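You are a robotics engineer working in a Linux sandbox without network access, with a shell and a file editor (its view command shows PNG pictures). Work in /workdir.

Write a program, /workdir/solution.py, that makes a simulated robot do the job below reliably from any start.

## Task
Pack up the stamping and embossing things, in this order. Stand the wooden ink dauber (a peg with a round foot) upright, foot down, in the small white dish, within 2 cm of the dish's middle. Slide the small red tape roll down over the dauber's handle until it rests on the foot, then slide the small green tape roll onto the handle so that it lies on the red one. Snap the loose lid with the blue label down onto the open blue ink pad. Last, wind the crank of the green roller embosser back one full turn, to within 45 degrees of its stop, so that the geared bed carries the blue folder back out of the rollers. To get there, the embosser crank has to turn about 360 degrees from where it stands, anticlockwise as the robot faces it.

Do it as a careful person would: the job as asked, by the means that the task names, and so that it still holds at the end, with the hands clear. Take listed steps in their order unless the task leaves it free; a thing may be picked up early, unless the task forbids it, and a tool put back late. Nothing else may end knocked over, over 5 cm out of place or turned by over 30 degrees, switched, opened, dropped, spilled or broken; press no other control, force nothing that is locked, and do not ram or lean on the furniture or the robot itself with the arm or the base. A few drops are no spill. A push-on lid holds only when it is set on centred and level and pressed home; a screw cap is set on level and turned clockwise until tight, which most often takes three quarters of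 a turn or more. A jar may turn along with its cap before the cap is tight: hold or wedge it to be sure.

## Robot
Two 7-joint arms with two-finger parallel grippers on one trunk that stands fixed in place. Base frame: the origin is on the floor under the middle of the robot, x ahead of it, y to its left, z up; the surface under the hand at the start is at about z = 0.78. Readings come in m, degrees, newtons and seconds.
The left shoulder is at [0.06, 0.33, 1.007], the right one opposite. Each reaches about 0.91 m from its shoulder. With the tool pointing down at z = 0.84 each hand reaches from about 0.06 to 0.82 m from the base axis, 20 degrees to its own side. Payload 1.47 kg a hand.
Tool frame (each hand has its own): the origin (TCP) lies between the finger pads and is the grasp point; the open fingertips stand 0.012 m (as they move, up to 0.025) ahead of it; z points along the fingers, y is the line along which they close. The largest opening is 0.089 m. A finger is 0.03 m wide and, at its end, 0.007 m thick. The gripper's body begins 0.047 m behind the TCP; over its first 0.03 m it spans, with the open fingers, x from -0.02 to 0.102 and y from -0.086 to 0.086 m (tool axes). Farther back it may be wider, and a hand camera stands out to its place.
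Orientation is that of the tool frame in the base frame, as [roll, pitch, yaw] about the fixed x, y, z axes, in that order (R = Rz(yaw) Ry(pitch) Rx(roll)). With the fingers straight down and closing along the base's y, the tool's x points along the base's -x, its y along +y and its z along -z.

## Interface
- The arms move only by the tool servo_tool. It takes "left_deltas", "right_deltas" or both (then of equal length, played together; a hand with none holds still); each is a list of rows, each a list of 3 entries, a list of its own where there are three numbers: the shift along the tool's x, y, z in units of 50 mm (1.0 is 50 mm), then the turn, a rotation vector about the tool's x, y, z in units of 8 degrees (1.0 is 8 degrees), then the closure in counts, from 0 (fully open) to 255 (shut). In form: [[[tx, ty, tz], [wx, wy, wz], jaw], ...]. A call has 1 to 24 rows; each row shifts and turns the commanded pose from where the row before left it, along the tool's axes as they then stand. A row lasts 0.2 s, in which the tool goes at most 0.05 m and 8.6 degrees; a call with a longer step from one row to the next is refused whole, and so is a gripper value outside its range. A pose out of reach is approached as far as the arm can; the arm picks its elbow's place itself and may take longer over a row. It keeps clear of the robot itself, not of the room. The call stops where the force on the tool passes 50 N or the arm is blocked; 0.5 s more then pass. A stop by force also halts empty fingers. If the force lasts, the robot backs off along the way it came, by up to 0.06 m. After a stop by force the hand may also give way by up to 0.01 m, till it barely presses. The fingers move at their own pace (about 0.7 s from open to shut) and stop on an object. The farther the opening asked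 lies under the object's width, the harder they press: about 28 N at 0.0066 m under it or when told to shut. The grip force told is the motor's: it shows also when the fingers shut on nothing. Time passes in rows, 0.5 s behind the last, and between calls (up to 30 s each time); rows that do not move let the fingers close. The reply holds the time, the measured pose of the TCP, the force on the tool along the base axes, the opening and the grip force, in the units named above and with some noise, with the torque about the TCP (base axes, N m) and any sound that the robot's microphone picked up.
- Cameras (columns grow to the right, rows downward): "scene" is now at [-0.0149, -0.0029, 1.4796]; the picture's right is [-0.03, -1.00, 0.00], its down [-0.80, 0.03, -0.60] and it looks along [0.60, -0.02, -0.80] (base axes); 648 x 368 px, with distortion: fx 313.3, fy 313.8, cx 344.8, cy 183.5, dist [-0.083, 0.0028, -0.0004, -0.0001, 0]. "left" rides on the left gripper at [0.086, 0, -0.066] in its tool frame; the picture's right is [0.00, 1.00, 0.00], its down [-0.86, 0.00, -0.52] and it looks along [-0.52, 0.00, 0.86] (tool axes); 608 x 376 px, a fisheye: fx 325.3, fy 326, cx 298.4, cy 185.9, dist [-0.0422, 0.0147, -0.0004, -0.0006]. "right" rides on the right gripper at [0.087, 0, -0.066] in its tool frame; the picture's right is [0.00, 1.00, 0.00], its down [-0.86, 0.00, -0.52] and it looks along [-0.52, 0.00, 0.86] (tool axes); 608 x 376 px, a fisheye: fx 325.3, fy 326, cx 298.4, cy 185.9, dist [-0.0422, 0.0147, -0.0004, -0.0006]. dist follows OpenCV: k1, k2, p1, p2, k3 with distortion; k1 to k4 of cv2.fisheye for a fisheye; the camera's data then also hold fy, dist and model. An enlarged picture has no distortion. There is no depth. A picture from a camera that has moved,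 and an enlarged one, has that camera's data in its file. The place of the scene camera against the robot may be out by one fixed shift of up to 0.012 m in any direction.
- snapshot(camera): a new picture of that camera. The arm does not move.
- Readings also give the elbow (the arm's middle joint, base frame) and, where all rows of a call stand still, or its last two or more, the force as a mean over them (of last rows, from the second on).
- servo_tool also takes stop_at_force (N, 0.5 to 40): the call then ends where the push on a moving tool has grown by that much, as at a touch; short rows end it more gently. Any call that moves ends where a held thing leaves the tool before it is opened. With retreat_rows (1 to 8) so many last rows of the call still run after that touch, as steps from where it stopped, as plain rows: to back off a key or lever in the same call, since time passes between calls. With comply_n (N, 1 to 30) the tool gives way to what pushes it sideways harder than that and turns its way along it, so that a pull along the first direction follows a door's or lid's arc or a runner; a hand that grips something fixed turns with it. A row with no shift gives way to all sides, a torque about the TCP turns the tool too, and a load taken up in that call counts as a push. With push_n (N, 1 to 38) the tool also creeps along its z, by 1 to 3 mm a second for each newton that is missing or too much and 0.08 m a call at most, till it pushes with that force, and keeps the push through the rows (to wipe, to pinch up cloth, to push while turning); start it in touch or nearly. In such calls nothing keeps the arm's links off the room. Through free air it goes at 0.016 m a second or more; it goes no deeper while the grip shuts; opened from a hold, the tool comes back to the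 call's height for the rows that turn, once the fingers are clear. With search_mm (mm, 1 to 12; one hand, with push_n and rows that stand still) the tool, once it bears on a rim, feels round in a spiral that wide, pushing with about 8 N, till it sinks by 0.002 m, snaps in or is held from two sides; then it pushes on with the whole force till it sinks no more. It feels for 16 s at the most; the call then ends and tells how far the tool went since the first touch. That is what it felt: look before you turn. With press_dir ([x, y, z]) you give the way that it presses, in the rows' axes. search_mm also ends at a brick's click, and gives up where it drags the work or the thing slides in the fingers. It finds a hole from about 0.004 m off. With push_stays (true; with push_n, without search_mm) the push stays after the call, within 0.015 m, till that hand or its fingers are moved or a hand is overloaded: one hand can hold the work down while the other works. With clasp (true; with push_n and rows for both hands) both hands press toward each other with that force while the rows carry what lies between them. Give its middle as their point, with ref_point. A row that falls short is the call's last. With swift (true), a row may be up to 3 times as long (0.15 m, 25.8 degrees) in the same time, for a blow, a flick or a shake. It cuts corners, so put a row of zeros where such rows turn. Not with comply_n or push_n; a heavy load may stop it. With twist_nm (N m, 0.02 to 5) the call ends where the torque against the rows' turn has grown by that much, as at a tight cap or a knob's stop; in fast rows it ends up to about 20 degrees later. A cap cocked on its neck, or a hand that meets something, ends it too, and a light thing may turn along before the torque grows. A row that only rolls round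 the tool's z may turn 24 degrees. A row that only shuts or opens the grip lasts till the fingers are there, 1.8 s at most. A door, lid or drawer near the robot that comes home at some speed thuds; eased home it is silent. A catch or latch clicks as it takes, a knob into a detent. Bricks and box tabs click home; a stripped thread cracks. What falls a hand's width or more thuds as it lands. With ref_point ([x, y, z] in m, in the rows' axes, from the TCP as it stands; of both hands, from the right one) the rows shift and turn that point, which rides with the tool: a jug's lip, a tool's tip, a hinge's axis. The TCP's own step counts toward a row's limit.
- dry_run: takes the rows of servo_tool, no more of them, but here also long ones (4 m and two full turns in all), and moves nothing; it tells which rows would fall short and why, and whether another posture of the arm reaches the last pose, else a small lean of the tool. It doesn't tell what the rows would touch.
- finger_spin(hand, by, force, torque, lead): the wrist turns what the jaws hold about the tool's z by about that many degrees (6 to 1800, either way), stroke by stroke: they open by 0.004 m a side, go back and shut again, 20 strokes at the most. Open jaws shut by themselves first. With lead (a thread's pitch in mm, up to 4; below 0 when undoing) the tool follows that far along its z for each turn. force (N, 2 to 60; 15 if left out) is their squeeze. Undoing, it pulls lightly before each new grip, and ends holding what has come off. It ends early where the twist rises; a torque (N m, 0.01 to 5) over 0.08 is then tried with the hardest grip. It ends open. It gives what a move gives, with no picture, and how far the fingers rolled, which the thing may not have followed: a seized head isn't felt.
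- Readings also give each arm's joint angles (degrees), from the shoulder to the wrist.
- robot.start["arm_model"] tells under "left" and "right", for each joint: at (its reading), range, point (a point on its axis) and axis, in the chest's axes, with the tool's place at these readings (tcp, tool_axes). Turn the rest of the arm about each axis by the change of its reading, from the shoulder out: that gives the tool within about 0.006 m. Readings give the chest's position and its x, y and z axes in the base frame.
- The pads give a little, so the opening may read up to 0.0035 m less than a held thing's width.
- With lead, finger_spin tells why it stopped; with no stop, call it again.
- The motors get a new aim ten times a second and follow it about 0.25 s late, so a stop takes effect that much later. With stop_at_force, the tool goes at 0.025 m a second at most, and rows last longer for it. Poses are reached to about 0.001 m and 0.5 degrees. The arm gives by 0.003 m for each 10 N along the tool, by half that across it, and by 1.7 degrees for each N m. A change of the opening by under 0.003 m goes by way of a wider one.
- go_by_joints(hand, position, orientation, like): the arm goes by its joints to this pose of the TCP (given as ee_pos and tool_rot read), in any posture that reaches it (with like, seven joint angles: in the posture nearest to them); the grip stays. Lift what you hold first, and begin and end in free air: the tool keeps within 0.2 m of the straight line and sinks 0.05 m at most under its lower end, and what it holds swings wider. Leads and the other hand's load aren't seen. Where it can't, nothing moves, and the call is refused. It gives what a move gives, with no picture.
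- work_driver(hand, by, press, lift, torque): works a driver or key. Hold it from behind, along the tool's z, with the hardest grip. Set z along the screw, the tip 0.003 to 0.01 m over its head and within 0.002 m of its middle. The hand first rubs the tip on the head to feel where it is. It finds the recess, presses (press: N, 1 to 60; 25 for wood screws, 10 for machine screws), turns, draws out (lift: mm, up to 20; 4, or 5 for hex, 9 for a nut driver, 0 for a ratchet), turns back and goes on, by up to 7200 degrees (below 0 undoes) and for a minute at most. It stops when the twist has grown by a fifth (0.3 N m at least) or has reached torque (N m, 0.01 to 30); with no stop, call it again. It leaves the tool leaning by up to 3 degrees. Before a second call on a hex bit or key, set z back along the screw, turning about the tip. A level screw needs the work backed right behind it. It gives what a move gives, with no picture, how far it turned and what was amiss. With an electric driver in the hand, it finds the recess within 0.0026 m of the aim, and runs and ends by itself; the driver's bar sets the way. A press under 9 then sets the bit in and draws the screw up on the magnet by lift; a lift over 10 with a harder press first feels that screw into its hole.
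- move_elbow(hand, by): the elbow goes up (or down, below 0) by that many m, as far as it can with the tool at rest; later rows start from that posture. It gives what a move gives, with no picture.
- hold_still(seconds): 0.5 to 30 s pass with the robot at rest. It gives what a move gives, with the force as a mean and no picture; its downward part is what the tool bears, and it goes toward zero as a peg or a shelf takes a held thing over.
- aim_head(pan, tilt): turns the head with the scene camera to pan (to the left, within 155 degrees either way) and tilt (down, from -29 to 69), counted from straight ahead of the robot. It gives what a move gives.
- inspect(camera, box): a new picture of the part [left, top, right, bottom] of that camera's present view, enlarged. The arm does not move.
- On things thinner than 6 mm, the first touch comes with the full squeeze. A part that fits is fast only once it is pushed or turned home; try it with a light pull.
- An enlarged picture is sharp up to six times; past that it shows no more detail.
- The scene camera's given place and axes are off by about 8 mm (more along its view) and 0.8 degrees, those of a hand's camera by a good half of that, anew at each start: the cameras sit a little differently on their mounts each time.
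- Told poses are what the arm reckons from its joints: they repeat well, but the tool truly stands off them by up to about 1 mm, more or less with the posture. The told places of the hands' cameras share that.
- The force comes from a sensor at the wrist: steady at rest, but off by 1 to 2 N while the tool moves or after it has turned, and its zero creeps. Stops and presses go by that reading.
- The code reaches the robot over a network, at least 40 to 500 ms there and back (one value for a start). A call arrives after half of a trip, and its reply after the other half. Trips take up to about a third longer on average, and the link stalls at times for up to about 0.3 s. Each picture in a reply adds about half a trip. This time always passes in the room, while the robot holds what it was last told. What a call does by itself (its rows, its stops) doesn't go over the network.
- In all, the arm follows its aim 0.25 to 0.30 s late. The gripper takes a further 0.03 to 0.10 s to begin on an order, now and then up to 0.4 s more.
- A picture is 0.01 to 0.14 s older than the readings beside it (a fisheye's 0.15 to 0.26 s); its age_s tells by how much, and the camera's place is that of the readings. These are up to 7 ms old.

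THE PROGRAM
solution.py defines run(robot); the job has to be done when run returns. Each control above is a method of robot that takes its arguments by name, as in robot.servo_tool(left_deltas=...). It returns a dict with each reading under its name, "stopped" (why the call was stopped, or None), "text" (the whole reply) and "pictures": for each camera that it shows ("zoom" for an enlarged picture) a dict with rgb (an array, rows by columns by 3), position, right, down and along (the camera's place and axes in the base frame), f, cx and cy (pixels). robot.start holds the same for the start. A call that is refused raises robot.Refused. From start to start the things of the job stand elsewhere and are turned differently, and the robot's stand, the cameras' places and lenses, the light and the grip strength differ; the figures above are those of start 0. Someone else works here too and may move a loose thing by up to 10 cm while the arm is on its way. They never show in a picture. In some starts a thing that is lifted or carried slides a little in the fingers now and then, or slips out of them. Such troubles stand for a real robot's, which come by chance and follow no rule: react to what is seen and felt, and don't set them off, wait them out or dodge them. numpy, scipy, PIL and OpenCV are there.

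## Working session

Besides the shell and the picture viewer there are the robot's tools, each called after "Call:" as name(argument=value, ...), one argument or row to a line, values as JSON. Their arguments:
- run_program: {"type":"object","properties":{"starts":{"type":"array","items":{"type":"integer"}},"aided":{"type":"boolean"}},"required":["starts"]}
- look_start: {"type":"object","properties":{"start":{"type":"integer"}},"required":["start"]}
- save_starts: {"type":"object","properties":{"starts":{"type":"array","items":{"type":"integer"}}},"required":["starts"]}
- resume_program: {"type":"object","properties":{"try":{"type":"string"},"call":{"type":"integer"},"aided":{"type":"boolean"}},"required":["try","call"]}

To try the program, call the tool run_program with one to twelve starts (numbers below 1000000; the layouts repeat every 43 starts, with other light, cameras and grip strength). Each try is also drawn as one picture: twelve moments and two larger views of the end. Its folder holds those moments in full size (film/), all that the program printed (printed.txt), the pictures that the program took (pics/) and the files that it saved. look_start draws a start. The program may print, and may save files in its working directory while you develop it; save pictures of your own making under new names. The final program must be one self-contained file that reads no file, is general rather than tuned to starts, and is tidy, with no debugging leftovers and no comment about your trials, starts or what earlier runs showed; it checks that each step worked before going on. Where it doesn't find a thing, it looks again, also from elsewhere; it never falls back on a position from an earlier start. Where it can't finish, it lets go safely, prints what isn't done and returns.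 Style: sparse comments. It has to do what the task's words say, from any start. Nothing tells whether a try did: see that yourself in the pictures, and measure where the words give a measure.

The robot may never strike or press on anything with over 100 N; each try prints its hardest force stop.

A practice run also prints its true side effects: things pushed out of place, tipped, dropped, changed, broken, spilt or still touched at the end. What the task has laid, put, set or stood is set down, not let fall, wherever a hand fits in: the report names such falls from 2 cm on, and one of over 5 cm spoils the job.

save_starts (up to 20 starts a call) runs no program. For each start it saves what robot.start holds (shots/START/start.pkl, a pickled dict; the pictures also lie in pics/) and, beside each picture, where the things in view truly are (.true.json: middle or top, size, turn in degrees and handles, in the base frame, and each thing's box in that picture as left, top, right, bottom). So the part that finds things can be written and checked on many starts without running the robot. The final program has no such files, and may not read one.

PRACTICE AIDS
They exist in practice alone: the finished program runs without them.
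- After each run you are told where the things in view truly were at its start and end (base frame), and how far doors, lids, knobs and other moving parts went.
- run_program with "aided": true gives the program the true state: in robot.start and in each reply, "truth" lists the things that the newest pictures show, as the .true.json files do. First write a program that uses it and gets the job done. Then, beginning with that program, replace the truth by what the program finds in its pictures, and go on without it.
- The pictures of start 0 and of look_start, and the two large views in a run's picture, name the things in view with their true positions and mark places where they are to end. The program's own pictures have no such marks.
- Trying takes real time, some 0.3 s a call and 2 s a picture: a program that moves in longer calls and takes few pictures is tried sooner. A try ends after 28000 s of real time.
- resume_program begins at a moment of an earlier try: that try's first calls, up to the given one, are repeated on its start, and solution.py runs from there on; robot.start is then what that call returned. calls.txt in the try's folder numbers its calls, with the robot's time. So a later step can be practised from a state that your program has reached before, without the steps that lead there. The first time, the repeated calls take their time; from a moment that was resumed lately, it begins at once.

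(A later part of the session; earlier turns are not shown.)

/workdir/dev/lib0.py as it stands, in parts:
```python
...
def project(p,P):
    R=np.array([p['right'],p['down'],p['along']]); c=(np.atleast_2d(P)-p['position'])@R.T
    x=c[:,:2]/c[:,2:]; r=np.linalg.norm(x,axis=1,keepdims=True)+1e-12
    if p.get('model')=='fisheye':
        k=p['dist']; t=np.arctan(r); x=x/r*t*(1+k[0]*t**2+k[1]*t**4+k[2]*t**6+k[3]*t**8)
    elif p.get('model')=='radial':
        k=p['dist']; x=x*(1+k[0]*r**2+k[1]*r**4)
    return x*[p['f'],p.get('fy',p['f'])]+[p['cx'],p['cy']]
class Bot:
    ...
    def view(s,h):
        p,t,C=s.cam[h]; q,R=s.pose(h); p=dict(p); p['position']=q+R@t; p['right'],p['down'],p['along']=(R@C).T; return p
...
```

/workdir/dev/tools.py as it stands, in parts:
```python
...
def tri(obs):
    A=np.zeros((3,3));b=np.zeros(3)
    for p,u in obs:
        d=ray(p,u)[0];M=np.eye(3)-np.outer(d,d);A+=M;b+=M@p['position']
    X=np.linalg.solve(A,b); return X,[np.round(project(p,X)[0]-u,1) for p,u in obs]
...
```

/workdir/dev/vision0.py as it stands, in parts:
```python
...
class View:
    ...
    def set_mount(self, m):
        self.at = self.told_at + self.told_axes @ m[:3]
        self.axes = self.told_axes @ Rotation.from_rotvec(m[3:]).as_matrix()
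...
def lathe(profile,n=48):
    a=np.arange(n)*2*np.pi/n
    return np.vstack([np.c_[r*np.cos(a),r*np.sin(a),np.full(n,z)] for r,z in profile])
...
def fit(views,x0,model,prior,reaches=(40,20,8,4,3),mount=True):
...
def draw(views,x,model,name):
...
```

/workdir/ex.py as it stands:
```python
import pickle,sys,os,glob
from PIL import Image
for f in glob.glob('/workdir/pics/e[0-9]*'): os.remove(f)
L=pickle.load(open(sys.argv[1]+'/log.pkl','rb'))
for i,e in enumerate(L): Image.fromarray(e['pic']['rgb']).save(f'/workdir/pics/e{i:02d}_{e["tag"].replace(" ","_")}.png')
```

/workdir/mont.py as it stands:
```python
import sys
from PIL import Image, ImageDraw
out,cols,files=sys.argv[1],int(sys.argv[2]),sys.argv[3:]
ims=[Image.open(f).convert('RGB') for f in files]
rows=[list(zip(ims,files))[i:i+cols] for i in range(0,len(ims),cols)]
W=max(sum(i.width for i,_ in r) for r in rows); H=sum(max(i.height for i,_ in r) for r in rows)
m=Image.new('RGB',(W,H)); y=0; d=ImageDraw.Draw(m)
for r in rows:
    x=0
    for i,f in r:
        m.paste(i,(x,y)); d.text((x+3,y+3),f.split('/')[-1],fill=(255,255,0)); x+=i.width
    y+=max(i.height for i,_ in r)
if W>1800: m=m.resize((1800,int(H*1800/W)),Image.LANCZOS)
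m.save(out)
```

```bash
cd /workdir; head -22 runs/008_start0/printed.txt | cut -c1-260; python3 ex.py runs/008_start0; ls pics | tr '\n' ' '; python3 mont.py pics/m.png 4 pics/e01* pics/e03* pics/e05* pics/e07* pics/e09* pics/e11* pics/e14* pics/e15* pics/e17* pics/e20* pics/e21* pics/e22*
```

```text
left -> [0.25 0.3  1.08] err [-0.4 -0.5 -0.3] 0.1 F [-0.2, -0.8, -0.3] w 0.0888 J [38.9, -60.0, -14.5, 139.9, -12.6, 98.9, -150.5]  []
right -> [ 0.25 -0.28  1.08] err [-0.6 -0.6 -0.2] 0.1 F [0.3, 0.1, -0.1] w 0.0888 J [56.3, -62.1, -19.6, 138.9, -17.6, 101.2, -136.7]  []
ik [ 17. -34.   0. 159.  -0.  55. -73.] 2.605586320592932e-08
joints [16.7, -33.8, -0.1, 158.8, -0.3, 55.0, -73.4] [0.3301, 0.25, 0.8998] []
left -> [0.36 0.25 0.88] err [ 0.3 -0.1  1. ] 0.1 F [0.8, -1.0, -0.6] w 0.0888 J [-1.2, -25.5, 16.4, 155.7, 9.2, 49.2, 7.6]  []
left -> [0.55 0.2  0.88] err [-0.3 -0.8  1.1] 0.2 F [0.2, -0.2, -0.4] w 0.0888 J [-91.0, -18.1, 96.9, 140.9, -70.4, -10.3, 86.5]  []
left -> [0.7  0.13 0.93] err [-0.1  0.2  0.2] 0.3 F [-0.4, 1.3, 0.2] w 0.0888 J [-96.4, -92.0, 97.6, 123.4, 3.8, -40.0, 88.4]  []
[-0.1  0.2  0.1]
left -> [0.72 0.24 0.9 ] err [-0.5 -1.3  0.5] 0.4 F [-1.2, -0.2, -0.2] w 0.0888 J [-133.5, -88.4, 94.9, 105.9, -19.6, -83.0, 86.8]  []
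[-0.3  0.2  0.4]
left -> [0.72 0.03 0.9 ] err [-0.2  0.7  0.6] 0.2 F [-0.1, 0.6, -0.1] w 0.0888 J [-97.6, -68.0, 109.1, 99.5, -31.3, 5.1, 103.0]  []
[-0.5 -0.5  0.5]
left -> [0.76 0.13 0.9 ] err [-1.5 -2.5  0.2] 0.2 F [-0.5, 0.6, 0.3] w 0.0888 J [-113.0, -70.8, 102.9, 103.0, -38.5, -30.8, 100.6]  []
[ 0.  -0.1  0.8]
left jaw 120 0.0472 0.0 [-0.1, 0.5, -0.1] []
left -> [0.7891 0.13   0.8162] err [-0.2 -0.7  0. ] 0.2 F [-0.2, 0.9, -0.1] w 0.0468 J [-139.6, -57.5, 138.6, 84.8, -63.9, -11.3, 98.7]  []
left -> [0.8391 0.13   0.8162] err [-0.5 -0.7  0.4] 0.2 F [0.1, 0.0, -0.4] w 0.0472 J [-156.6, -59.7, 161.3, 71.6, -58.6, 0.5, 79.4]  []
left jaw 255 0.0216 27.1 [0.3, 0.3, -0.3] []
left jaw 196 0.0216 4.1 [0.3, -0.1, -0.2] []
30 [0.7, 2.0, -1.3] [-0.05, 0.06, 0.0] 0.0216 4.1 [-151.7, -60.9, 157.6, 70.1, -52.3, 1.3, 77.8] [0.3159, 0.2148, 1.1069] []
    embosser crank [0.883, 0.109, 0.84] None None 330.2
60 [-0.2, 1.9, -1.0] [0.01, 0.05, 0.07] 0.0216 4.3 [-145.5, -61.2, 150.3, 69.5, -52.0, 1.0, 83.8] [0.3041, 0.1931, 1.108] []
e00_crank.png e01_crank.png e02_crank.png e03_crank.png e04_crank.png e05_crank.png e06_crank.png e07_crank.png e08_view.png e09_before.png e10_at.png e11_grip.png e12_turn.png e13_turn.png e14_turn.png e15_turn.png e16_turn.png e17_turn.png e18_turn.png e19_turn.png e20_turn.png e21_turn.png e22_turn.png e23_end.png m.png m2.png m3.png 
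```

View /workdir/pics/m.png

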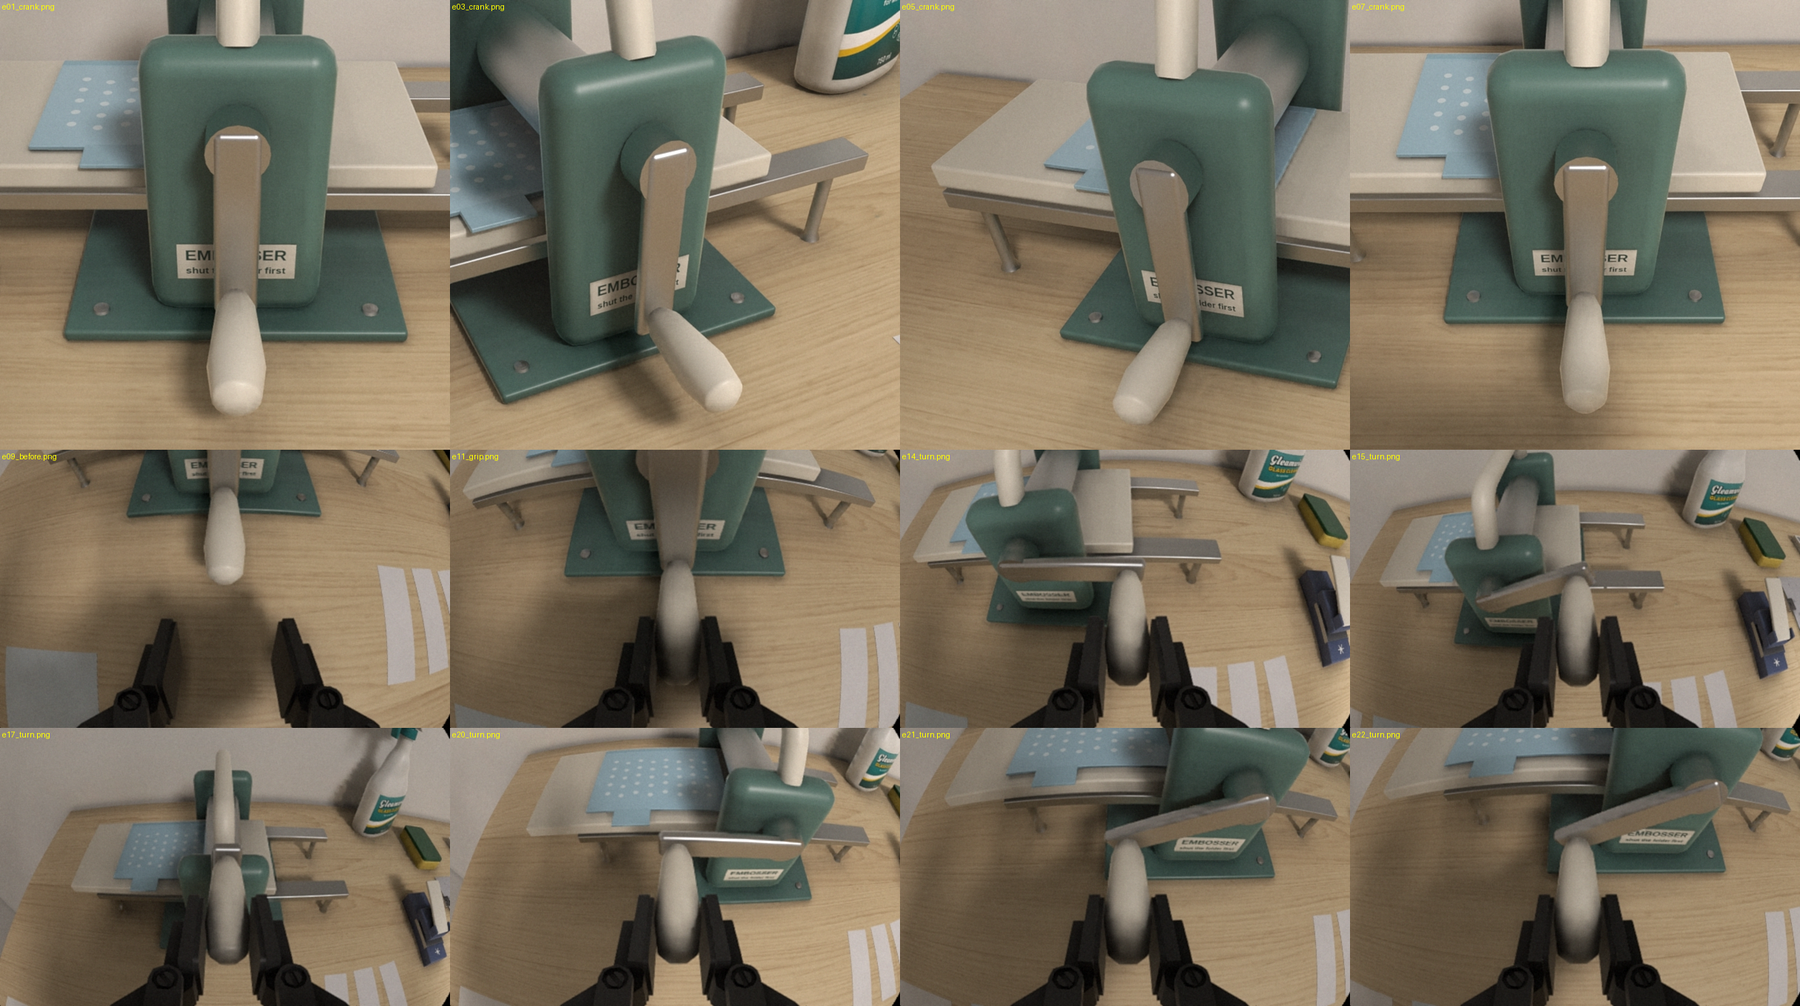

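```bash
cd /workdir; cat > dev/c1.py <<'E'
import sys; sys.path.insert(0,'/workdir/dev')
from tools import *
import json
D={}
for s in range(43):
    st=pickle.load(open(f'/workdir/shots/{s}/start.pkl','rb'))
    for cam,p in st['pictures'].items():
        th=json.load(open(f'/workdir/shots/{s}/pics/000_{cam}.true.json'))['things']
        lg=np.log(cv2.blur(p['rgb'].astype(np.float32),(3,3))+4); a=lg[...,0]-lg[...,1]; b=lg[...,2]-lg[...,1]; L=lg.mean(2)
        d=[t for t in th if t['name']=='bead dish']
        if not d: continue
        d=np.array(d[0]['top'])
        g=np.array([[d[0]+x,d[1]+y,.78] for x in np.arange(-.2,0,.02) for y in np.arange(-.25,.25,.02)]); u=np.round(project(p,g)).astype(int); u=u[(u[:,0]>0)&(u[:,0]<600)&(u[:,1]>0)&(u[:,1]<360)]
        ref=np.array([np.median(c[u[:,1],u[:,0]]) for c in(a,b,L)]); D.setdefault('ref',[]).append(ref)
        T=np.array([c[u[:,1],u[:,0]] for c in(a,b,L)]).T-ref; D.setdefault('table',[]).extend(T)
        for t in th:
            if 'box' not in t: continue
            x0,y0,x1,y1=t['box']; n=t['name']
            if x0<0 or y0<0 or x1>600 or y1>360: continue
            A=np.stack([c[y0:y1+1,x0:x1+1].ravel() for c in(a,b,L)],1)-ref
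            if n=='washi tape roll':
                n='red' if t['centre'][1]>d[1]-.1 else 'green'; k=np.argsort(A[:,0]*(-1 if n=='red' else 1))[:len(A)//3]
            elif n in('ink pad','ink pad lid'): k=np.argsort(A[:,0])[:len(A)//4]
            elif n=='ink dauber': k=np.argsort(A[:,1]-A[:,0])[:len(A)//4]
            elif n=='sorting dish': k=np.argsort(-A[:,1])[:len(A)//2]
            elif n=='embosser crank': k=np.argsort(A[:,0])[:len(A)//5]
            else: continue
            D.setdefault(n,[]).append(np.median(A[k],0))
np.set_printoptions(precision=2)
for n,v in D.items(): print(n,len(v),'\n',np.percentile(v,[0 if n!='table' else 5,10,50,90,100 if n!='table' else 95],axis=0).T)
E
python3 dev/c1.py
```

```text
ref 129 
 [[ 0.04  0.1   0.14  0.19  0.23]
 [-0.33 -0.28 -0.24 -0.19 -0.14]
 [ 4.56  4.66  4.82  5.    5.07]]
table 32184 
 [[-0.46 -0.05  0.    0.01  0.03]
 [-0.03 -0.02  0.    0.04  0.19]
 [-0.51 -0.35  0.    0.13  0.17]]
ink dauber 129 
 [[ 0.07  0.08  0.09  0.1   0.11]
 [-0.17 -0.16 -0.15 -0.13 -0.12]
 [-0.47 -0.41 -0.35 -0.28 -0.2 ]]
red 127 
 [[ 0.72  0.77  0.8   0.82  0.84]
 [ 0.04  0.06  0.08  0.1   0.11]
 [-0.9  -0.74 -0.61 -0.47 -0.41]]
green 127 
 [[-0.65 -0.63 -0.62 -0.6  -0.58]
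 [-0.28 -0.25 -0.22 -0.2  -0.19]
 [-1.07 -0.92 -0.76 -0.55 -0.45]]
ink pad 129 
 [[-0.96 -0.93 -0.91 -0.89 -0.87]
 [ 0.46  0.46  0.47  0.47  0.48]
 [-0.58 -0.54 -0.49 -0.45 -0.41]]
embosser crank 47 
 [[-0.39 -0.38 -0.35 -0.29 -0.09]
 [ 0.11  0.12  0.13  0.15  0.15]
 [-1.07 -0.94 -0.8  -0.71  0.15]]
ink pad lid 129 
 [[-1.32 -1.18 -0.88 -0.73 -0.67]
 [ 0.4   0.41  0.44  0.48  0.49]
 [-0.8  -0.67 -0.53 -0.4  -0.33]]
sorting dish 108 
 [[-0.11 -0.1  -0.1  -0.09 -0.08]
 [ 0.16  0.17  0.18  0.19  0.19]
 [-0.28 -0.18  0.01  0.16  0.2 ]]
```

```bash
cd /workdir; cat > dev/m4.py <<'E'
import sys; sys.path.insert(0,'/workdir/dev')
from tools import *
from vision0 import *
L=pickle.load(open('/workdir/runs/008_start0/log.pkl','rb'))
P=[L[i]['pic'] for i in(1,3,5,7)]; k=608/450
pts=dict(plateL=[(65,337),(52,400),(161,335),(95,321)],plateR=[(407,339),(325,313),(437,387),(374,321)],armtop=[(239,137),(220,154),(256,173),(237,168)],
 screwL=[(101,309),(71,367),(196,316),(123,296)],screwR=[(369,309),(287,298),(413,356),(345,296)],labTL=[(176,244),(139,283),None,(183,250)],labTR=[(296,244),(237,258),(343,281),(287,250)],labBR=[(294,279),(237,288),(343,316),(285,276)],
 tip=[(236,401),(273,397),(229,410),(235,401)])
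names=list(pts); vs=[View(p) for p in P]
X0=np.array([tri([(p,np.array(u)*k) for p,u in zip(P,pts[n]) if u])[0] for n in names])
def res(x):
    r=[]
    for i,v in enumerate(vs):
        v.set_mount(x[:6])
        for j,n in enumerate(names):
            if pts[n][i]: r+=list(v.project(x[6+3*j:9+3*j])-np.array(pts[n][i])*k)
    X=x[6:].reshape(-1,3)
    return np.r_[r,x[:3]/.005,x[3:6]/.008,(X[2,1]-.13)/.0003,(X[6,0]-.912)/.0005,(X[8,2]-.81)/.0005]
r=least_squares(res,np.r_[np.zeros(6),X0.ravel()],x_scale=1e-3); print(r.x[:6]*1e3,np.abs(r.fun).mean())
for n,X in zip(names,r.x[6:].reshape(-1,3)): print(n,(X-[.912,.13,.78])*1e3)
m=r.x[:6]
vs=[View(p,m) for p in P]
def rbox(x0,x1,w,z0,z1,r):
    a=Rotation.from_rotvec(np.random.RandomState(0).randn(60,3)*3).apply([1,0,0])*r
    return np.vstack([a+[x,y,z] for x in(x0+r,x1-r) for y in(-w+r,w-r) for z in(z0+r,z1-r)])
green=lambda v:v.log[...,1]-v.log[...,0]
lum=lambda v:v.log.mean(2)
O=np.array([.912,.13,.78])
def along(prof,z): 
    p=lathe(prof); return np.c_[p[:,2],p[:,0],p[:,1]+z]+O
def model(x,vi):
    return [([rbox(0,x[0],x[1],.004,x[2],.009)+O,np.array([[a,b,c] for a in(x[3],.04) for b in(-x[4],x[4]) for c in(0,.006)])+O],green,1),
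            ([along([(x[5],x[6]),(x[7],x[8]),(x[9],x[10]),(x[11],x[12])],.03)],lambda v:v.log[...,2]+v.log[...,2]-v.log[...,0],0),
            ([along([(x[13],x[14])],.096),np.array([[a,b,c] for a in(x[15],x[14]) for b in(-x[16],x[16]) for c in(.024,.103)])+O],green,-1)]
x0=np.array([.03,.036,.125,-.012,.075,.007,-.018,.0105,-.045,.0105,-.065,.006,-.077,.013,-.014,-.018,.008])
x,_=fit(vs,x0,model,lambda x:(x-x0)/.002,(20,10,6,4,3),False); print(x*1e3)
draw(vs[:3],x,model,'/workdir/pics/m.png')
v=vs[0]; lg=v.log; ch=np.stack([lg[...,0]-lg[...,1],lg[...,2]-lg[...,1],lg.mean(2)],2); ref=ch[540:600,50:200].reshape(-1,3).mean(0); print(ref)
for n,u in dict(house=(180,150),top=(180,55),plate=(110,270),plate2=(360,260),edge=(120,335),folder=(70,110),bed=(380,120),arm=(237,200),handle=(236,360),rail=(400,200),wall=(400,20),label=(185,270)).items():
    x,y=(np.array(u)*k).astype(int); print(n,np.round(ch[y-2:y+3,x-2:x+3].reshape(-1,3).mean(0)-ref,2))
E
python3 dev/m4.py
```

```text
[-3.9434  1.6295  4.0131 -5.3922 -4.8968  1.8845] 0.8051131340277182
plateL [-9.7649 75.4396  1.5093]
plateR [-10.4315 -74.5107   1.2518]
armtop [-15.8717   0.4154 102.9724]
screwL [ 3.7325 60.8513  5.8534]
screwR [  2.888  -59.2197   6.6025]
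labTL [ 1.7006 25.6733 43.2148]
labTR [  1.2377 -24.2177  43.7125]
labBR [ -0.6956 -24.5435  26.7824]
tip [-73.6538   1.3879  30.287 ]
median res [0.61, 1.21, 1.55, 1.57, 0.95, 2.04, 0.41, 1.92, 1.95, 1.39, 1.9, 2.16]
[ 30.3341  36.2279 125.433  -10.4156  73.7926   6.8557 -21.4363   9.2083 -45.1033  10.7115 -64.5695   7.2844 -74.1839  11.6211 -15.3116 -15.9942
   9.517 ]
[ 0.1401 -0.2443  5.0299]
house [-0.32  0.14 -0.52]
top [-0.36  0.15 -0.3 ]
plate [-0.36  0.17 -0.69]
plate2 [-0.31  0.16 -0.62]
edge [-0.32  0.13 -0.53]
folder [-0.25  0.27  0.1 ]
bed [-0.08  0.15  0.21]
arm [-0.02  0.07 -0.18]
handle [-0.08  0.15  0.24]
rail [-0.01  0.04 -0.22]
wall [-0.08  0.18  0.19]
label [-0.08  0.13  0.05]
```

View /workdir/pics/m.png

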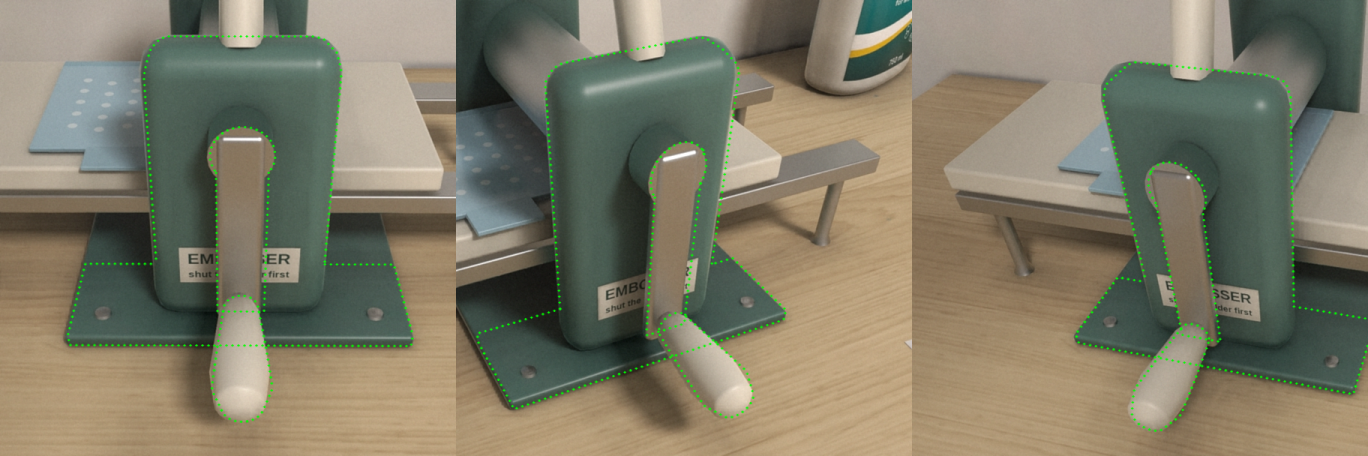

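```bash
cd /workdir; cat > dev/a_vision.py <<'E'
"""Packs up the stamping bench: dauber, two tape rolls, ink pad lid and embosser crank."""
from dataclasses import dataclass, replace

import cv2
import numpy as np
from scipy.ndimage import gaussian_filter1d, map_coordinates
from scipy.optimize import least_squares
from scipy.spatial.transform import Rotation

TABLE = 0.78
X, Y, Z = np.eye(3)


class Setback(Exception):
    """A step did not go as planned and has to be tried again."""


# ---------------------------------------------------------------- geometry

def turn(axis, degrees):
    return Rotation.from_rotvec(np.radians(degrees) * axis / np.linalg.norm(axis)).as_matrix()


def pose(at=(0, 0, 0), axes=np.eye(3)):
    frame = np.eye(4)
    frame[:3, :3], frame[:3, 3] = axes, at
    return frame


def carry(frame, points):
    return np.asarray(points) @ frame[:3, :3].T + frame[:3, 3]


def shifted(frame, by):
    return pose(by) @ frame


def at_height(frame, z):
    return shifted(frame, (z - frame[2, 3]) * Z)


def turned(frame, rotation, about):
    return pose(about - rotation @ about, rotation) @ frame


def tilt(frame):
    return np.degrees(np.arccos(np.clip(frame[2, 2], -1, 1)))


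def levelled(frame):
    """The frame, turned the shortest way until its z axis stands up."""
    rotation = Rotation.align_vectors([Z], [frame[:3, 2]])[0].as_matrix()
    return turned(frame, rotation, frame[:3, 3])


def heading(vector):
    return np.degrees(np.arctan2(vector[1], vector[0]))


def wrap(angle, period=360):
    return (angle + period / 2) % period - period / 2


def apart(one, other):
    return np.linalg.norm(one[:2, 3] - other[:2, 3])


def tool_axes(bearing, lean=0):
    """Fingers down, camera toward the bearing; a lean swings the fingers that way."""
    return turn(Z, bearing) @ turn(Y, -lean) @ np.diag([1.0, -1, -1])


# ---------------------------------------------------------------- the things

def lathe(*profile):
    """Points of a turned part, from (radius, height) pairs in mm."""
    angles = np.linspace(0, 2 * np.pi, 48, endpoint=False)
    rings = [np.c_[r * np.cos(angles), r * np.sin(angles), np.full(48, z)] for r, z in profile]
    return np.vstack(rings) / 1000


def block(xs, ys, zs, edge=0):
    """Points of a box with rounded edges, from its bounds in mm."""
    ball = np.array([[x, y, z] for x in (-1, 0, 1) for y in (-1, 0, 1) for z in (-1, 0, 1) if x or y or z])
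    ball = edge * ball / np.linalg.norm(ball, axis=1, keepdims=True) if edge else np.zeros((1, 3))
    inner = [(low + edge, high - edge) for low, high in (xs, ys, zs)]
    return np.vstack([ball + (x, y, z) for x in inner[0] for y in inner[1] for z in inner[2]]) / 1000


def resting(headings, tipped=0, height=0):
    return [pose((0, 0, TABLE + height), turn(Z, h) @ turn(Y, tipped)) for h in headings]


@dataclass(frozen=True, eq=False)
class Thing:
    name: str
    tint: tuple           # log(red/green) and log(blue/green), less those of the bench's wood
    spread: tuple         # how much paler, stronger or off in hue the tint may be
    parts: list           # the convex parts that show the tint; the origin is the base's middle
    rests: list           # the ways in which it can lie on the bench
    radius: float
    height: float
    width: float = 0      # between the fingers
    tips: float = 0       # height of the fingertips above its base when it is held
    lettered: bool = None

    @property
    def middle(self):
        points = np.vstack(self.parts)
        return (points.min(axis=0) + points.max(axis=0)) / 2

    @property
    def round(self):
        return self.lettered is None


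WOOD_KNOB = lathe((7.9, 40), (11.7, 62), (6, 72))
DAUBER = Thing("dauber", (0.095, -0.155), (0.09, 0.3, 0.09),
               [lathe((16.8, 8.3), (16.8, 13), (5.6, 16)), lathe((5.6, 16), (7.9, 40)), WOOD_KNOB],
               resting([0]) + resting(range(0, 360, 15), 96, 0.018), 0.017, 0.072, 0.0226, 0.041)
KNOB = replace(DAUBER, name="dauber's knob", parts=[WOOD_KNOB], rests=[])
RED = Thing("red roll", (0.8, 0.08), (0.42, 2, 0.25), [lathe((23.5, 0), (23.5, 19.7))],
            resting([0]) + resting(range(0, 180, 15), 90, 0.0235), 0.0235, 0.02, 0.0475, 0.004)
GREEN = replace(RED, name="green roll", tint=(-0.62, -0.22), spread=(0.34, 2, 0.22))
DISH = Thing("dish", (-0.1, 0.18), (0.1, 0.1, 0.07), [lathe((49.5, 27.5))], resting([0]), 0.05, 0.029)
LID = Thing("lid", (-0.91, 0.47), (0.5, 2, 0.3), [block((-32, 32), (-22, 22), (10, 10))],
            resting(range(0, 180, 15)), 0.047, 0.01, 0.056, 0.0027, lettered=True)
PAD = replace(LID, name="ink pad", parts=[block((-33, 33), (-23, 23), (7.5, 14), 1.5)],
              height=0.014, lettered=False)
EMBOSSER = Thing("embosser", (-0.35, 0.15), (0.16, 0.2, 0.1),
                 [block((0, 30), (-36, 36), (4, 125.5), 9), block((-10, 25), (-75, 75), (0, 6))],
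                 resting(range(-45, 46, 15)), 0.075, 0.125)

DISH_FLOOR, DAUBER_FOOT, PAD_RIM = 0.004, 0.014, 0.008
CRANK_HUB, CRANK_RADIUS, CRANK_GRIP = np.array([-0.016, 0, 0.096]), 0.066, -0.063


# ---------------------------------------------------------------- seeing

FLAT, LEVEL, FREE = [0, 1, 5], [0, 1, 2, 5], [0, 1, 2, 3, 4, 5]


def camera_pose(picture):
    axes = np.column_stack([picture["right"], picture["down"], picture["along"]])
    return pose(picture["position"], Rotation.from_matrix(axes).as_matrix())


def tints(picture):
    logs = np.log(cv2.GaussianBlur(picture["rgb"].astype(np.float32), (0, 0), 1.0) + 4)
    return logs[..., [0, 2]] - logs[..., [1]]


def wood_tint(picture):
    """The commonest tint in the middle of a picture of the bench."""
    rows, columns = picture["rgb"].shape[:2]
    middle = tints(picture)[rows // 6:rows * 2 // 3, columns // 6:columns * 5 // 6].reshape(-1, 2)
    tint = np.median(middle, axis=0)
    for reach in (0.2, 0.1, 0.06, 0.06):
        tint = np.median(middle[np.linalg.norm(middle - tint, axis=1) < reach], axis=0)
    return tint


def sample(image, pixels):
    return map_coordinates(image, [pixels[..., 1], pixels[..., 0]], order=1, mode="nearest")


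def within(polygon, pixels):
    sides, offsets = np.roll(polygon, -1, axis=0) - polygon, pixels[:, None] - polygon
    return (sides[:, 0] * offsets[..., 1] - sides[:, 1] * offsets[..., 0] >= 0).all(axis=1)


class View:
    """An enlarged, undistorted picture with its camera."""

    def __init__(self, picture, wood, mount=np.eye(4)):
        self.told = camera_pose(picture)
        self.camera = self.told @ mount
        self.focal, self.centre = picture["f"], np.array([picture["cx"], picture["cy"]])
        self.tint = tints(picture) - wood
        self.size = np.array(self.tint.shape[1::-1])
        self.screens = []

    def project(self, points):
        local = (points - self.camera[:3, 3]) @ self.camera[:3, :3]
        return local[..., :2] / np.maximum(local[..., 2:], 0.01) * self.focal + self.centre

    def on_plane(self, pixel, z):
        ray = self.camera[:3, :3] @ np.r_[(pixel - self.centre) / self.focal, 1]
        return self.camera[:3, 3] + ray * (z - self.camera[2, 3]) / min(ray[2], -0.05)

    def scale(self, point):
        return self.focal / max((point - self.camera[:3, 3]) @ self.camera[:3, 2], 0.03)

    def hull(self, points):
        pixels = self.project(points).astype(np.float32)
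        order = cv2.convexHull(pixels, returnPoints=False)[:, 0]
        return order, pixels[order]

    def screen(self, points):
        """Notes a convex body that hides what is behind it."""
        self.screens.append(self.hull(points)[1])

    def shows(self, pixels):
        shown = ((pixels > 3) & (pixels < self.size - 4)).all(axis=1)
        for polygon in self.screens:
            shown &= ~within(polygon, pixels)
        return shown

    def likeness(self, thing):
        """For each pixel, from 0 to 1, how much it has the thing's tint."""
        own = np.array(thing.tint)
        way = own / np.linalg.norm(own)
        along, across = (self.tint - own) @ way, (self.tint - own) @ [-way[1], way[0]]
        paler, stronger, hue = thing.spread
        distance = np.hypot(along / np.where(along < 0, paler, stronger), across / hue)
        return np.clip(1.5 - distance, 0, 1).astype(np.float32)


def outline(view, thing, place):
    """Points of the thing on its outline, their pixels and normals, and the share in sight."""
    hulls = [view.hull(carry(place, part)) for part in thing.parts]
    rows = []
    for part, (order, polygon) in zip(thing.parts, hulls):
        sides = np.roll(polygon, -1, axis=0) - polygon
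        lengths = np.linalg.norm(sides, axis=1) + 1e-9
        ends = np.cumsum(lengths)
        marks = np.linspace(0, ends[-1], int(np.clip(ends[-1] / 3, 20, 140)), endpoint=False)
        side = np.searchsorted(ends, marks)
        share = (1 - (ends[side] - marks) / lengths[side])[:, None]
        points = part[order[side]] * (1 - share) + part[np.roll(order, -1)[side]] * share
        pixels = view.project(carry(place, points))
        normals = sides[side][:, ::-1] * [1, -1] / lengths[side, None]
        outer = np.ones(len(marks), bool)
        for _, other in hulls:
            outer &= ~within(other, pixels + 2 * normals)
        rows.append(np.c_[points, pixels, normals][outer])
    rows = np.vstack(rows)
    shown = view.shows(rows[:, 3:5])
    return rows[shown, :3], rows[shown, 3:5], rows[shown, 5:], shown.mean()


def edges(likeness, pixels, normals, span):
    """How far along each normal the likeness drops most, and by how much."""
    blur = max(1.0, span / 4)
    steps = np.arange(-span - 3 * blur, span + 3 * blur, 0.5)
    lines = pixels[:, None] + steps[:, None] * normals[:, None]
    along = (normals[:, ::-1] * [1, -1])[:, None]
    profile = np.mean([sample(likeness, lines + side * along) for side in (-1.5, 0, 1.5)], axis=0)
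    drop = -gaussian_filter1d(profile, 2 * blur, axis=1, order=1) * 5 * blur
    peak = np.argmax(np.where(np.abs(steps) <= span, drop, -9), axis=1)
    before, top, after = (drop[np.arange(len(peak)), peak + k] for k in (-1, 0, 1))
    return steps[peak] + 0.25 * np.clip((after - before) / (2 * top - before - after + 1e-9), -2, 2), top


def refine(view, thing, place, free, reach=0.005):
    """Fits the thing's outline to the picture; gives its pose and the share of outline that fits."""
    likeness = view.likeness(thing)
    scale = view.scale(carry(place, thing.middle))

    def nudged(start, step):
        full = np.zeros(6)
        full[free] = step
        rotation = Rotation.from_rotvec(full[3:] / 30).as_matrix()
        return shifted(turned(start, rotation, carry(start, thing.middle)), full[:3] / 1000)

    for stage in range(8):
        span = max(3.0, reach * scale * 0.62 ** stage)
        points, pixels, normals, share = outline(view, thing, place)
        if share < 0.3:
            return place, 0.0
        offsets, drops = edges(likeness, pixels, normals, span)
        clear = drops > 0.25
        if clear.sum() < 12:
            return place, 0.0
        targets = np.sum(pixels * normals, axis=1) + offsets

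        def misfit(step):
            moved = view.project(carry(nudged(place, step), points))
            return np.r_[(np.sum(moved * normals, axis=1) - targets)[clear], step * span / 12]

        fit = least_squares(misfit, np.zeros(len(free)), loss="cauchy", f_scale=span / 3, max_nfev=12)
        place = nudged(place, fit.x)
    _, pixels, normals, share = outline(view, thing, place)
    if share < 0.3:
        return place, 0.0
    gap = max(2.0, 0.0006 * scale) * normals
    return place, np.mean(sample(likeness, pixels - gap) - sample(likeness, pixels + gap) > 0.4)


def stencil(view, thing, place, shrink, half):
    """A filter that answers to the thing's silhouette, centred on its middle."""
    mask = np.zeros((2 * half + 1,) * 2, np.uint8)
    middle = view.project(carry(place, thing.middle))
    for part in thing.parts:
        polygon = (view.hull(carry(place, part))[1] - middle) * shrink + half
        cv2.fillConvexPoly(mask, np.round(polygon * 16).astype(np.int32), 1, shift=4)
    band = cv2.dilate(mask, np.ones((7, 7), np.uint8)) - mask
    return (mask / mask.sum() - band / max(band.sum(), 1)).astype(np.float32)


def guesses(view, thing):
    """The likeliest rough poses of the thing on the bench."""
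    likeness = view.likeness(thing)
    for polygon in view.screens:
        cv2.fillConvexPoly(likeness, np.round(polygon).astype(np.int32), 0.3)
    _, _, blobs, centres = cv2.connectedComponentsWithStats((likeness > 0.5).astype(np.uint8))
    extent = np.linalg.norm(np.vstack(thing.parts) - thing.middle, axis=1).max()
    found = []
    for blob in 1 + np.argsort(-blobs[1:, cv2.CC_STAT_AREA])[:12]:
        pixels = extent * view.scale(view.on_plane(centres[blob], TABLE + thing.middle[2]))
        if blobs[blob, cv2.CC_STAT_AREA] < 0.2 * pixels ** 2 or pixels < 6:
            continue
        shrink = min(1.0, 20 / pixels)
        corner = np.maximum(blobs[blob, :2] - int(pixels), 0)
        far = blobs[blob, :2] + blobs[blob, 2:4] + int(pixels)
        crop = cv2.resize(likeness[corner[1]:far[1], corner[0]:far[0]], None, fx=shrink, fy=shrink,
                          interpolation=cv2.INTER_AREA)
        options = []
        for rest in thing.rests:
            pixel, middle = centres[blob], carry(rest, thing.middle)
            for _ in range(2):
                place = shifted(rest, view.on_plane(pixel, middle[2]) - middle)
                answer = cv2.filter2D(crop, -1, stencil(view, thing, place, shrink, 32),
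                                      borderType=cv2.BORDER_CONSTANT)
                _, score, _, peak = cv2.minMaxLoc(answer)
                pixel = corner + (np.array(peak) + 0.5) / shrink - 0.5
            options.append((score, shifted(rest, view.on_plane(pixel, middle[2]) - middle)))
        found += [options[0]] + sorted(options[1:], key=lambda option: -option[0])[:1]
    return [place for score, place in sorted(found, key=lambda option: -option[0])[:5] if score > 0.3]


def lettering_fits(view, thing, place):
    """Tells the lid's lettered label from the plain felt of the pad."""
    if thing.lettered is None:
        return True
    grid = [(x, y, thing.height) for x in np.linspace(-0.026, 0.026, 40) for y in np.linspace(-0.016, 0.016, 25)]
    pixels = view.project(carry(place, grid))
    pixels = pixels[view.shows(pixels)]
    return len(pixels) > 50 and (np.mean(sample(view.likeness(thing), pixels) < 0.6) > 0.05) == thing.lettered


def find(view, thing, hint=None, free=FLAT, least=0.55):
    """The thing's pose and how well it fits; (None, 0) if the picture doesn't show it."""
    best = None, 0.0
    for starts in ([] if hint is None else [hint], None):
        for start in guesses(view, thing) if starts is None else starts:
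            place, match = refine(view, thing, start, FLAT)
            if free != FLAT:
                place, match = refine(view, thing, place, free, 0.003)
            if match > max(best[1], least) and lettering_fits(view, thing, place):
                best = place, match
        if best[1] > 0.8 or not thing.rests:
            break
    return best


def crank_angle(view, embosser):
    """Where the crank points: degrees anticlockwise from straight down, seen from the front."""
    angles = np.arange(360)
    spokes = np.c_[np.zeros(360), -np.sin(np.radians(angles)), -np.cos(np.radians(angles))]
    green = view.likeness(EMBOSSER)
    steel = 1 - np.mean([sample(green, view.project(carry(embosser, CRANK_HUB + r * spokes)))
                         for r in (0.018, 0.021, 0.024)], axis=0)
    smooth = gaussian_filter1d(steel, 15, mode="wrap")
    if smooth.max() < 0.6 or np.median(steel) > 0.5:
        raise Setback("the crank's arm is not to be seen")
    offsets = wrap(angles - np.argmax(smooth))
    return np.argmax(smooth) + np.mean(offsets[(np.abs(offsets) < 40) & (steel > 0.5)])
E
cat > dev/t1.py <<'E'
import sys,pickle,time; sys.path.insert(0,'/workdir/dev')
from a_vision import *
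import tools
st=pickle.load(open('/workdir/shots/0/start.pkl','rb'))
wood={c:wood_tint(p) for c,p in st['pictures'].items()}; print(wood)
p=st['pictures']['scene']
for u in[(60,300),(95,262),(30,330)]:
    d=tools.ray(p,u)[0]; print('wall',p['position']-d*p['position'][2]/d[2])
for u in[(135,264),(400,268),(150,190)]:
    d=tools.ray(p,u)[0]; print('table',p['position']+d*(.78-p['position'][2])/d[2])
for run in('006','008'):
  L=pickle.load(open(f'/workdir/runs/{run}_start0/log.pkl','rb'))
  for e in L:
    th=dict(red=RED,dauber=DAUBER,dish=DISH,lid=LID,pad=PAD,crank=EMBOSSER).get(e['tag'])
    if th is None or 'model' in e['pic']: continue
    v=View(e['pic'],wood[e['hand']]); t=time.time(); P,q=find(v,th,free=FREE if th is not EMBOSSER else FLAT)
    print(e['tag'],'%.2f %.1fs'%(q,time.time()-t),None if P is None else (np.round(P[:3,3]*1e3,1),round(tilt(P),1),round(heading(P[:3,0]),1)),crank_angle(v,P) if th is EMBOSSER and P is not None else '')
E
python3 dev/t1.py
```

```text
{'scene': array([ 0.1474, -0.2345], dtype=float32), 'right': array([ 0.0967, -0.2195], dtype=float32), 'left': array([ 0.1538, -0.252 ], dtype=float32)}
wall [ 0.4106  1.4006 -0.    ]
wall [0.616  1.2871 0.    ]
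wall [0.2566 1.5056 0.    ]
table [0.2787 0.4975 0.78  ]
table [ 0.2552 -0.141   0.78  ]
table [0.5005 0.5323 0.78  ]
red 1.00 0.4s (array([ 366. , -118.6,  782.7]), np.float64(0.4), np.float64(0.1)) 
red 1.00 0.7s (array([ 366.7, -123.4,  782. ]), np.float64(0.8), np.float64(1.3)) 
red 1.00 0.5s (array([ 368.3, -116.9,  782. ]), np.float64(0.5), np.float64(2.0)) 
red 1.00 0.5s (array([ 367. , -119.6,  783.2]), np.float64(2.6), np.float64(-0.8)) 
red 1.00 0.4s (array([ 364.2, -118.1,  779.9]), np.float64(0.3), np.float64(-3.3)) 
red 1.00 0.4s (array([ 365.2, -118.4,  784.2]), np.float64(0.2), np.float64(-0.9)) 
dauber 0.97 0.6s (array([ 498.2, -228.8,  778. ]), np.float64(0.4), np.float64(11.1)) 
dauber 0.96 0.7s (array([ 498.7, -228.4,  778.9]), np.float64(0.4), np.float64(12.8)) 
dauber 1.00 0.7s (array([ 497.1, -231.2,  777.9]), np.float64(0.7), np.float64(-7.3)) 
dauber 1.00 0.9s (array([ 500.1, -226.7,  778.6]), np.float64(0.6), np.float64(29.6)) 
dauber 1.00 0.8s (array([ 498. , -229.1,  780.6]), np.float64(0.4), np.float64(-0.2)) 
dish 1.00 0.2s (array([535.8, -78. , 781.6]), np.float64(0.7), np.float64(0.3)) 
dish 1.00 0.3s (array([536.1, -80.1, 780.5]), np.float64(0.5), np.float64(0.4)) 
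lid 0.99 0.4s (array([417.2, 183.6, 782.2]), np.float64(0.3), np.float64(90.3)) 
lid 0.99 0.5s (array([422.8, 185.3, 782.6]), np.float64(0.5), np.float64(90.4)) 
lid 0.99 0.4s (array([415.3, 180.5, 782.5]), np.float64(0.5), np.float64(90.2)) 
lid 0.99 0.4s (array([416.2, 184. , 779.9]), np.float64(0.6), np.float64(90.4)) 
lid 0.99 0.4s (array([417.8, 184.8, 780.3]), np.float64(0.4), np.float64(90.4)) 
pad 1.00 0.4s (array([424.3,  50.8, 777.9]), np.float64(0.3), np.float64(90.3)) 
pad 1.00 0.4s (array([417. ,  52.8, 779.6]), np.float64(1.3), np.float64(90.2)) 
pad 1.00 0.4s (array([417.7,  53.8, 781.7]), np.float64(1.9), np.float64(90.3)) 
pad 1.00 0.4s (array([419.3,  54.5, 781.7]), np.float64(1.8), np.float64(90.0)) 
crank 0.00 0.2s None 
crank 0.00 0.3s None 
crank 0.00 0.2s None 
crank 0.00 0.2s None 
crank 0.00 0.5s None 
crank 0.00 0.6s None 
crank 0.00 0.6s None 
crank 0.00 0.5s None 
crank 0.00 0.3s None 
crank 0.00 0.3s None 
```

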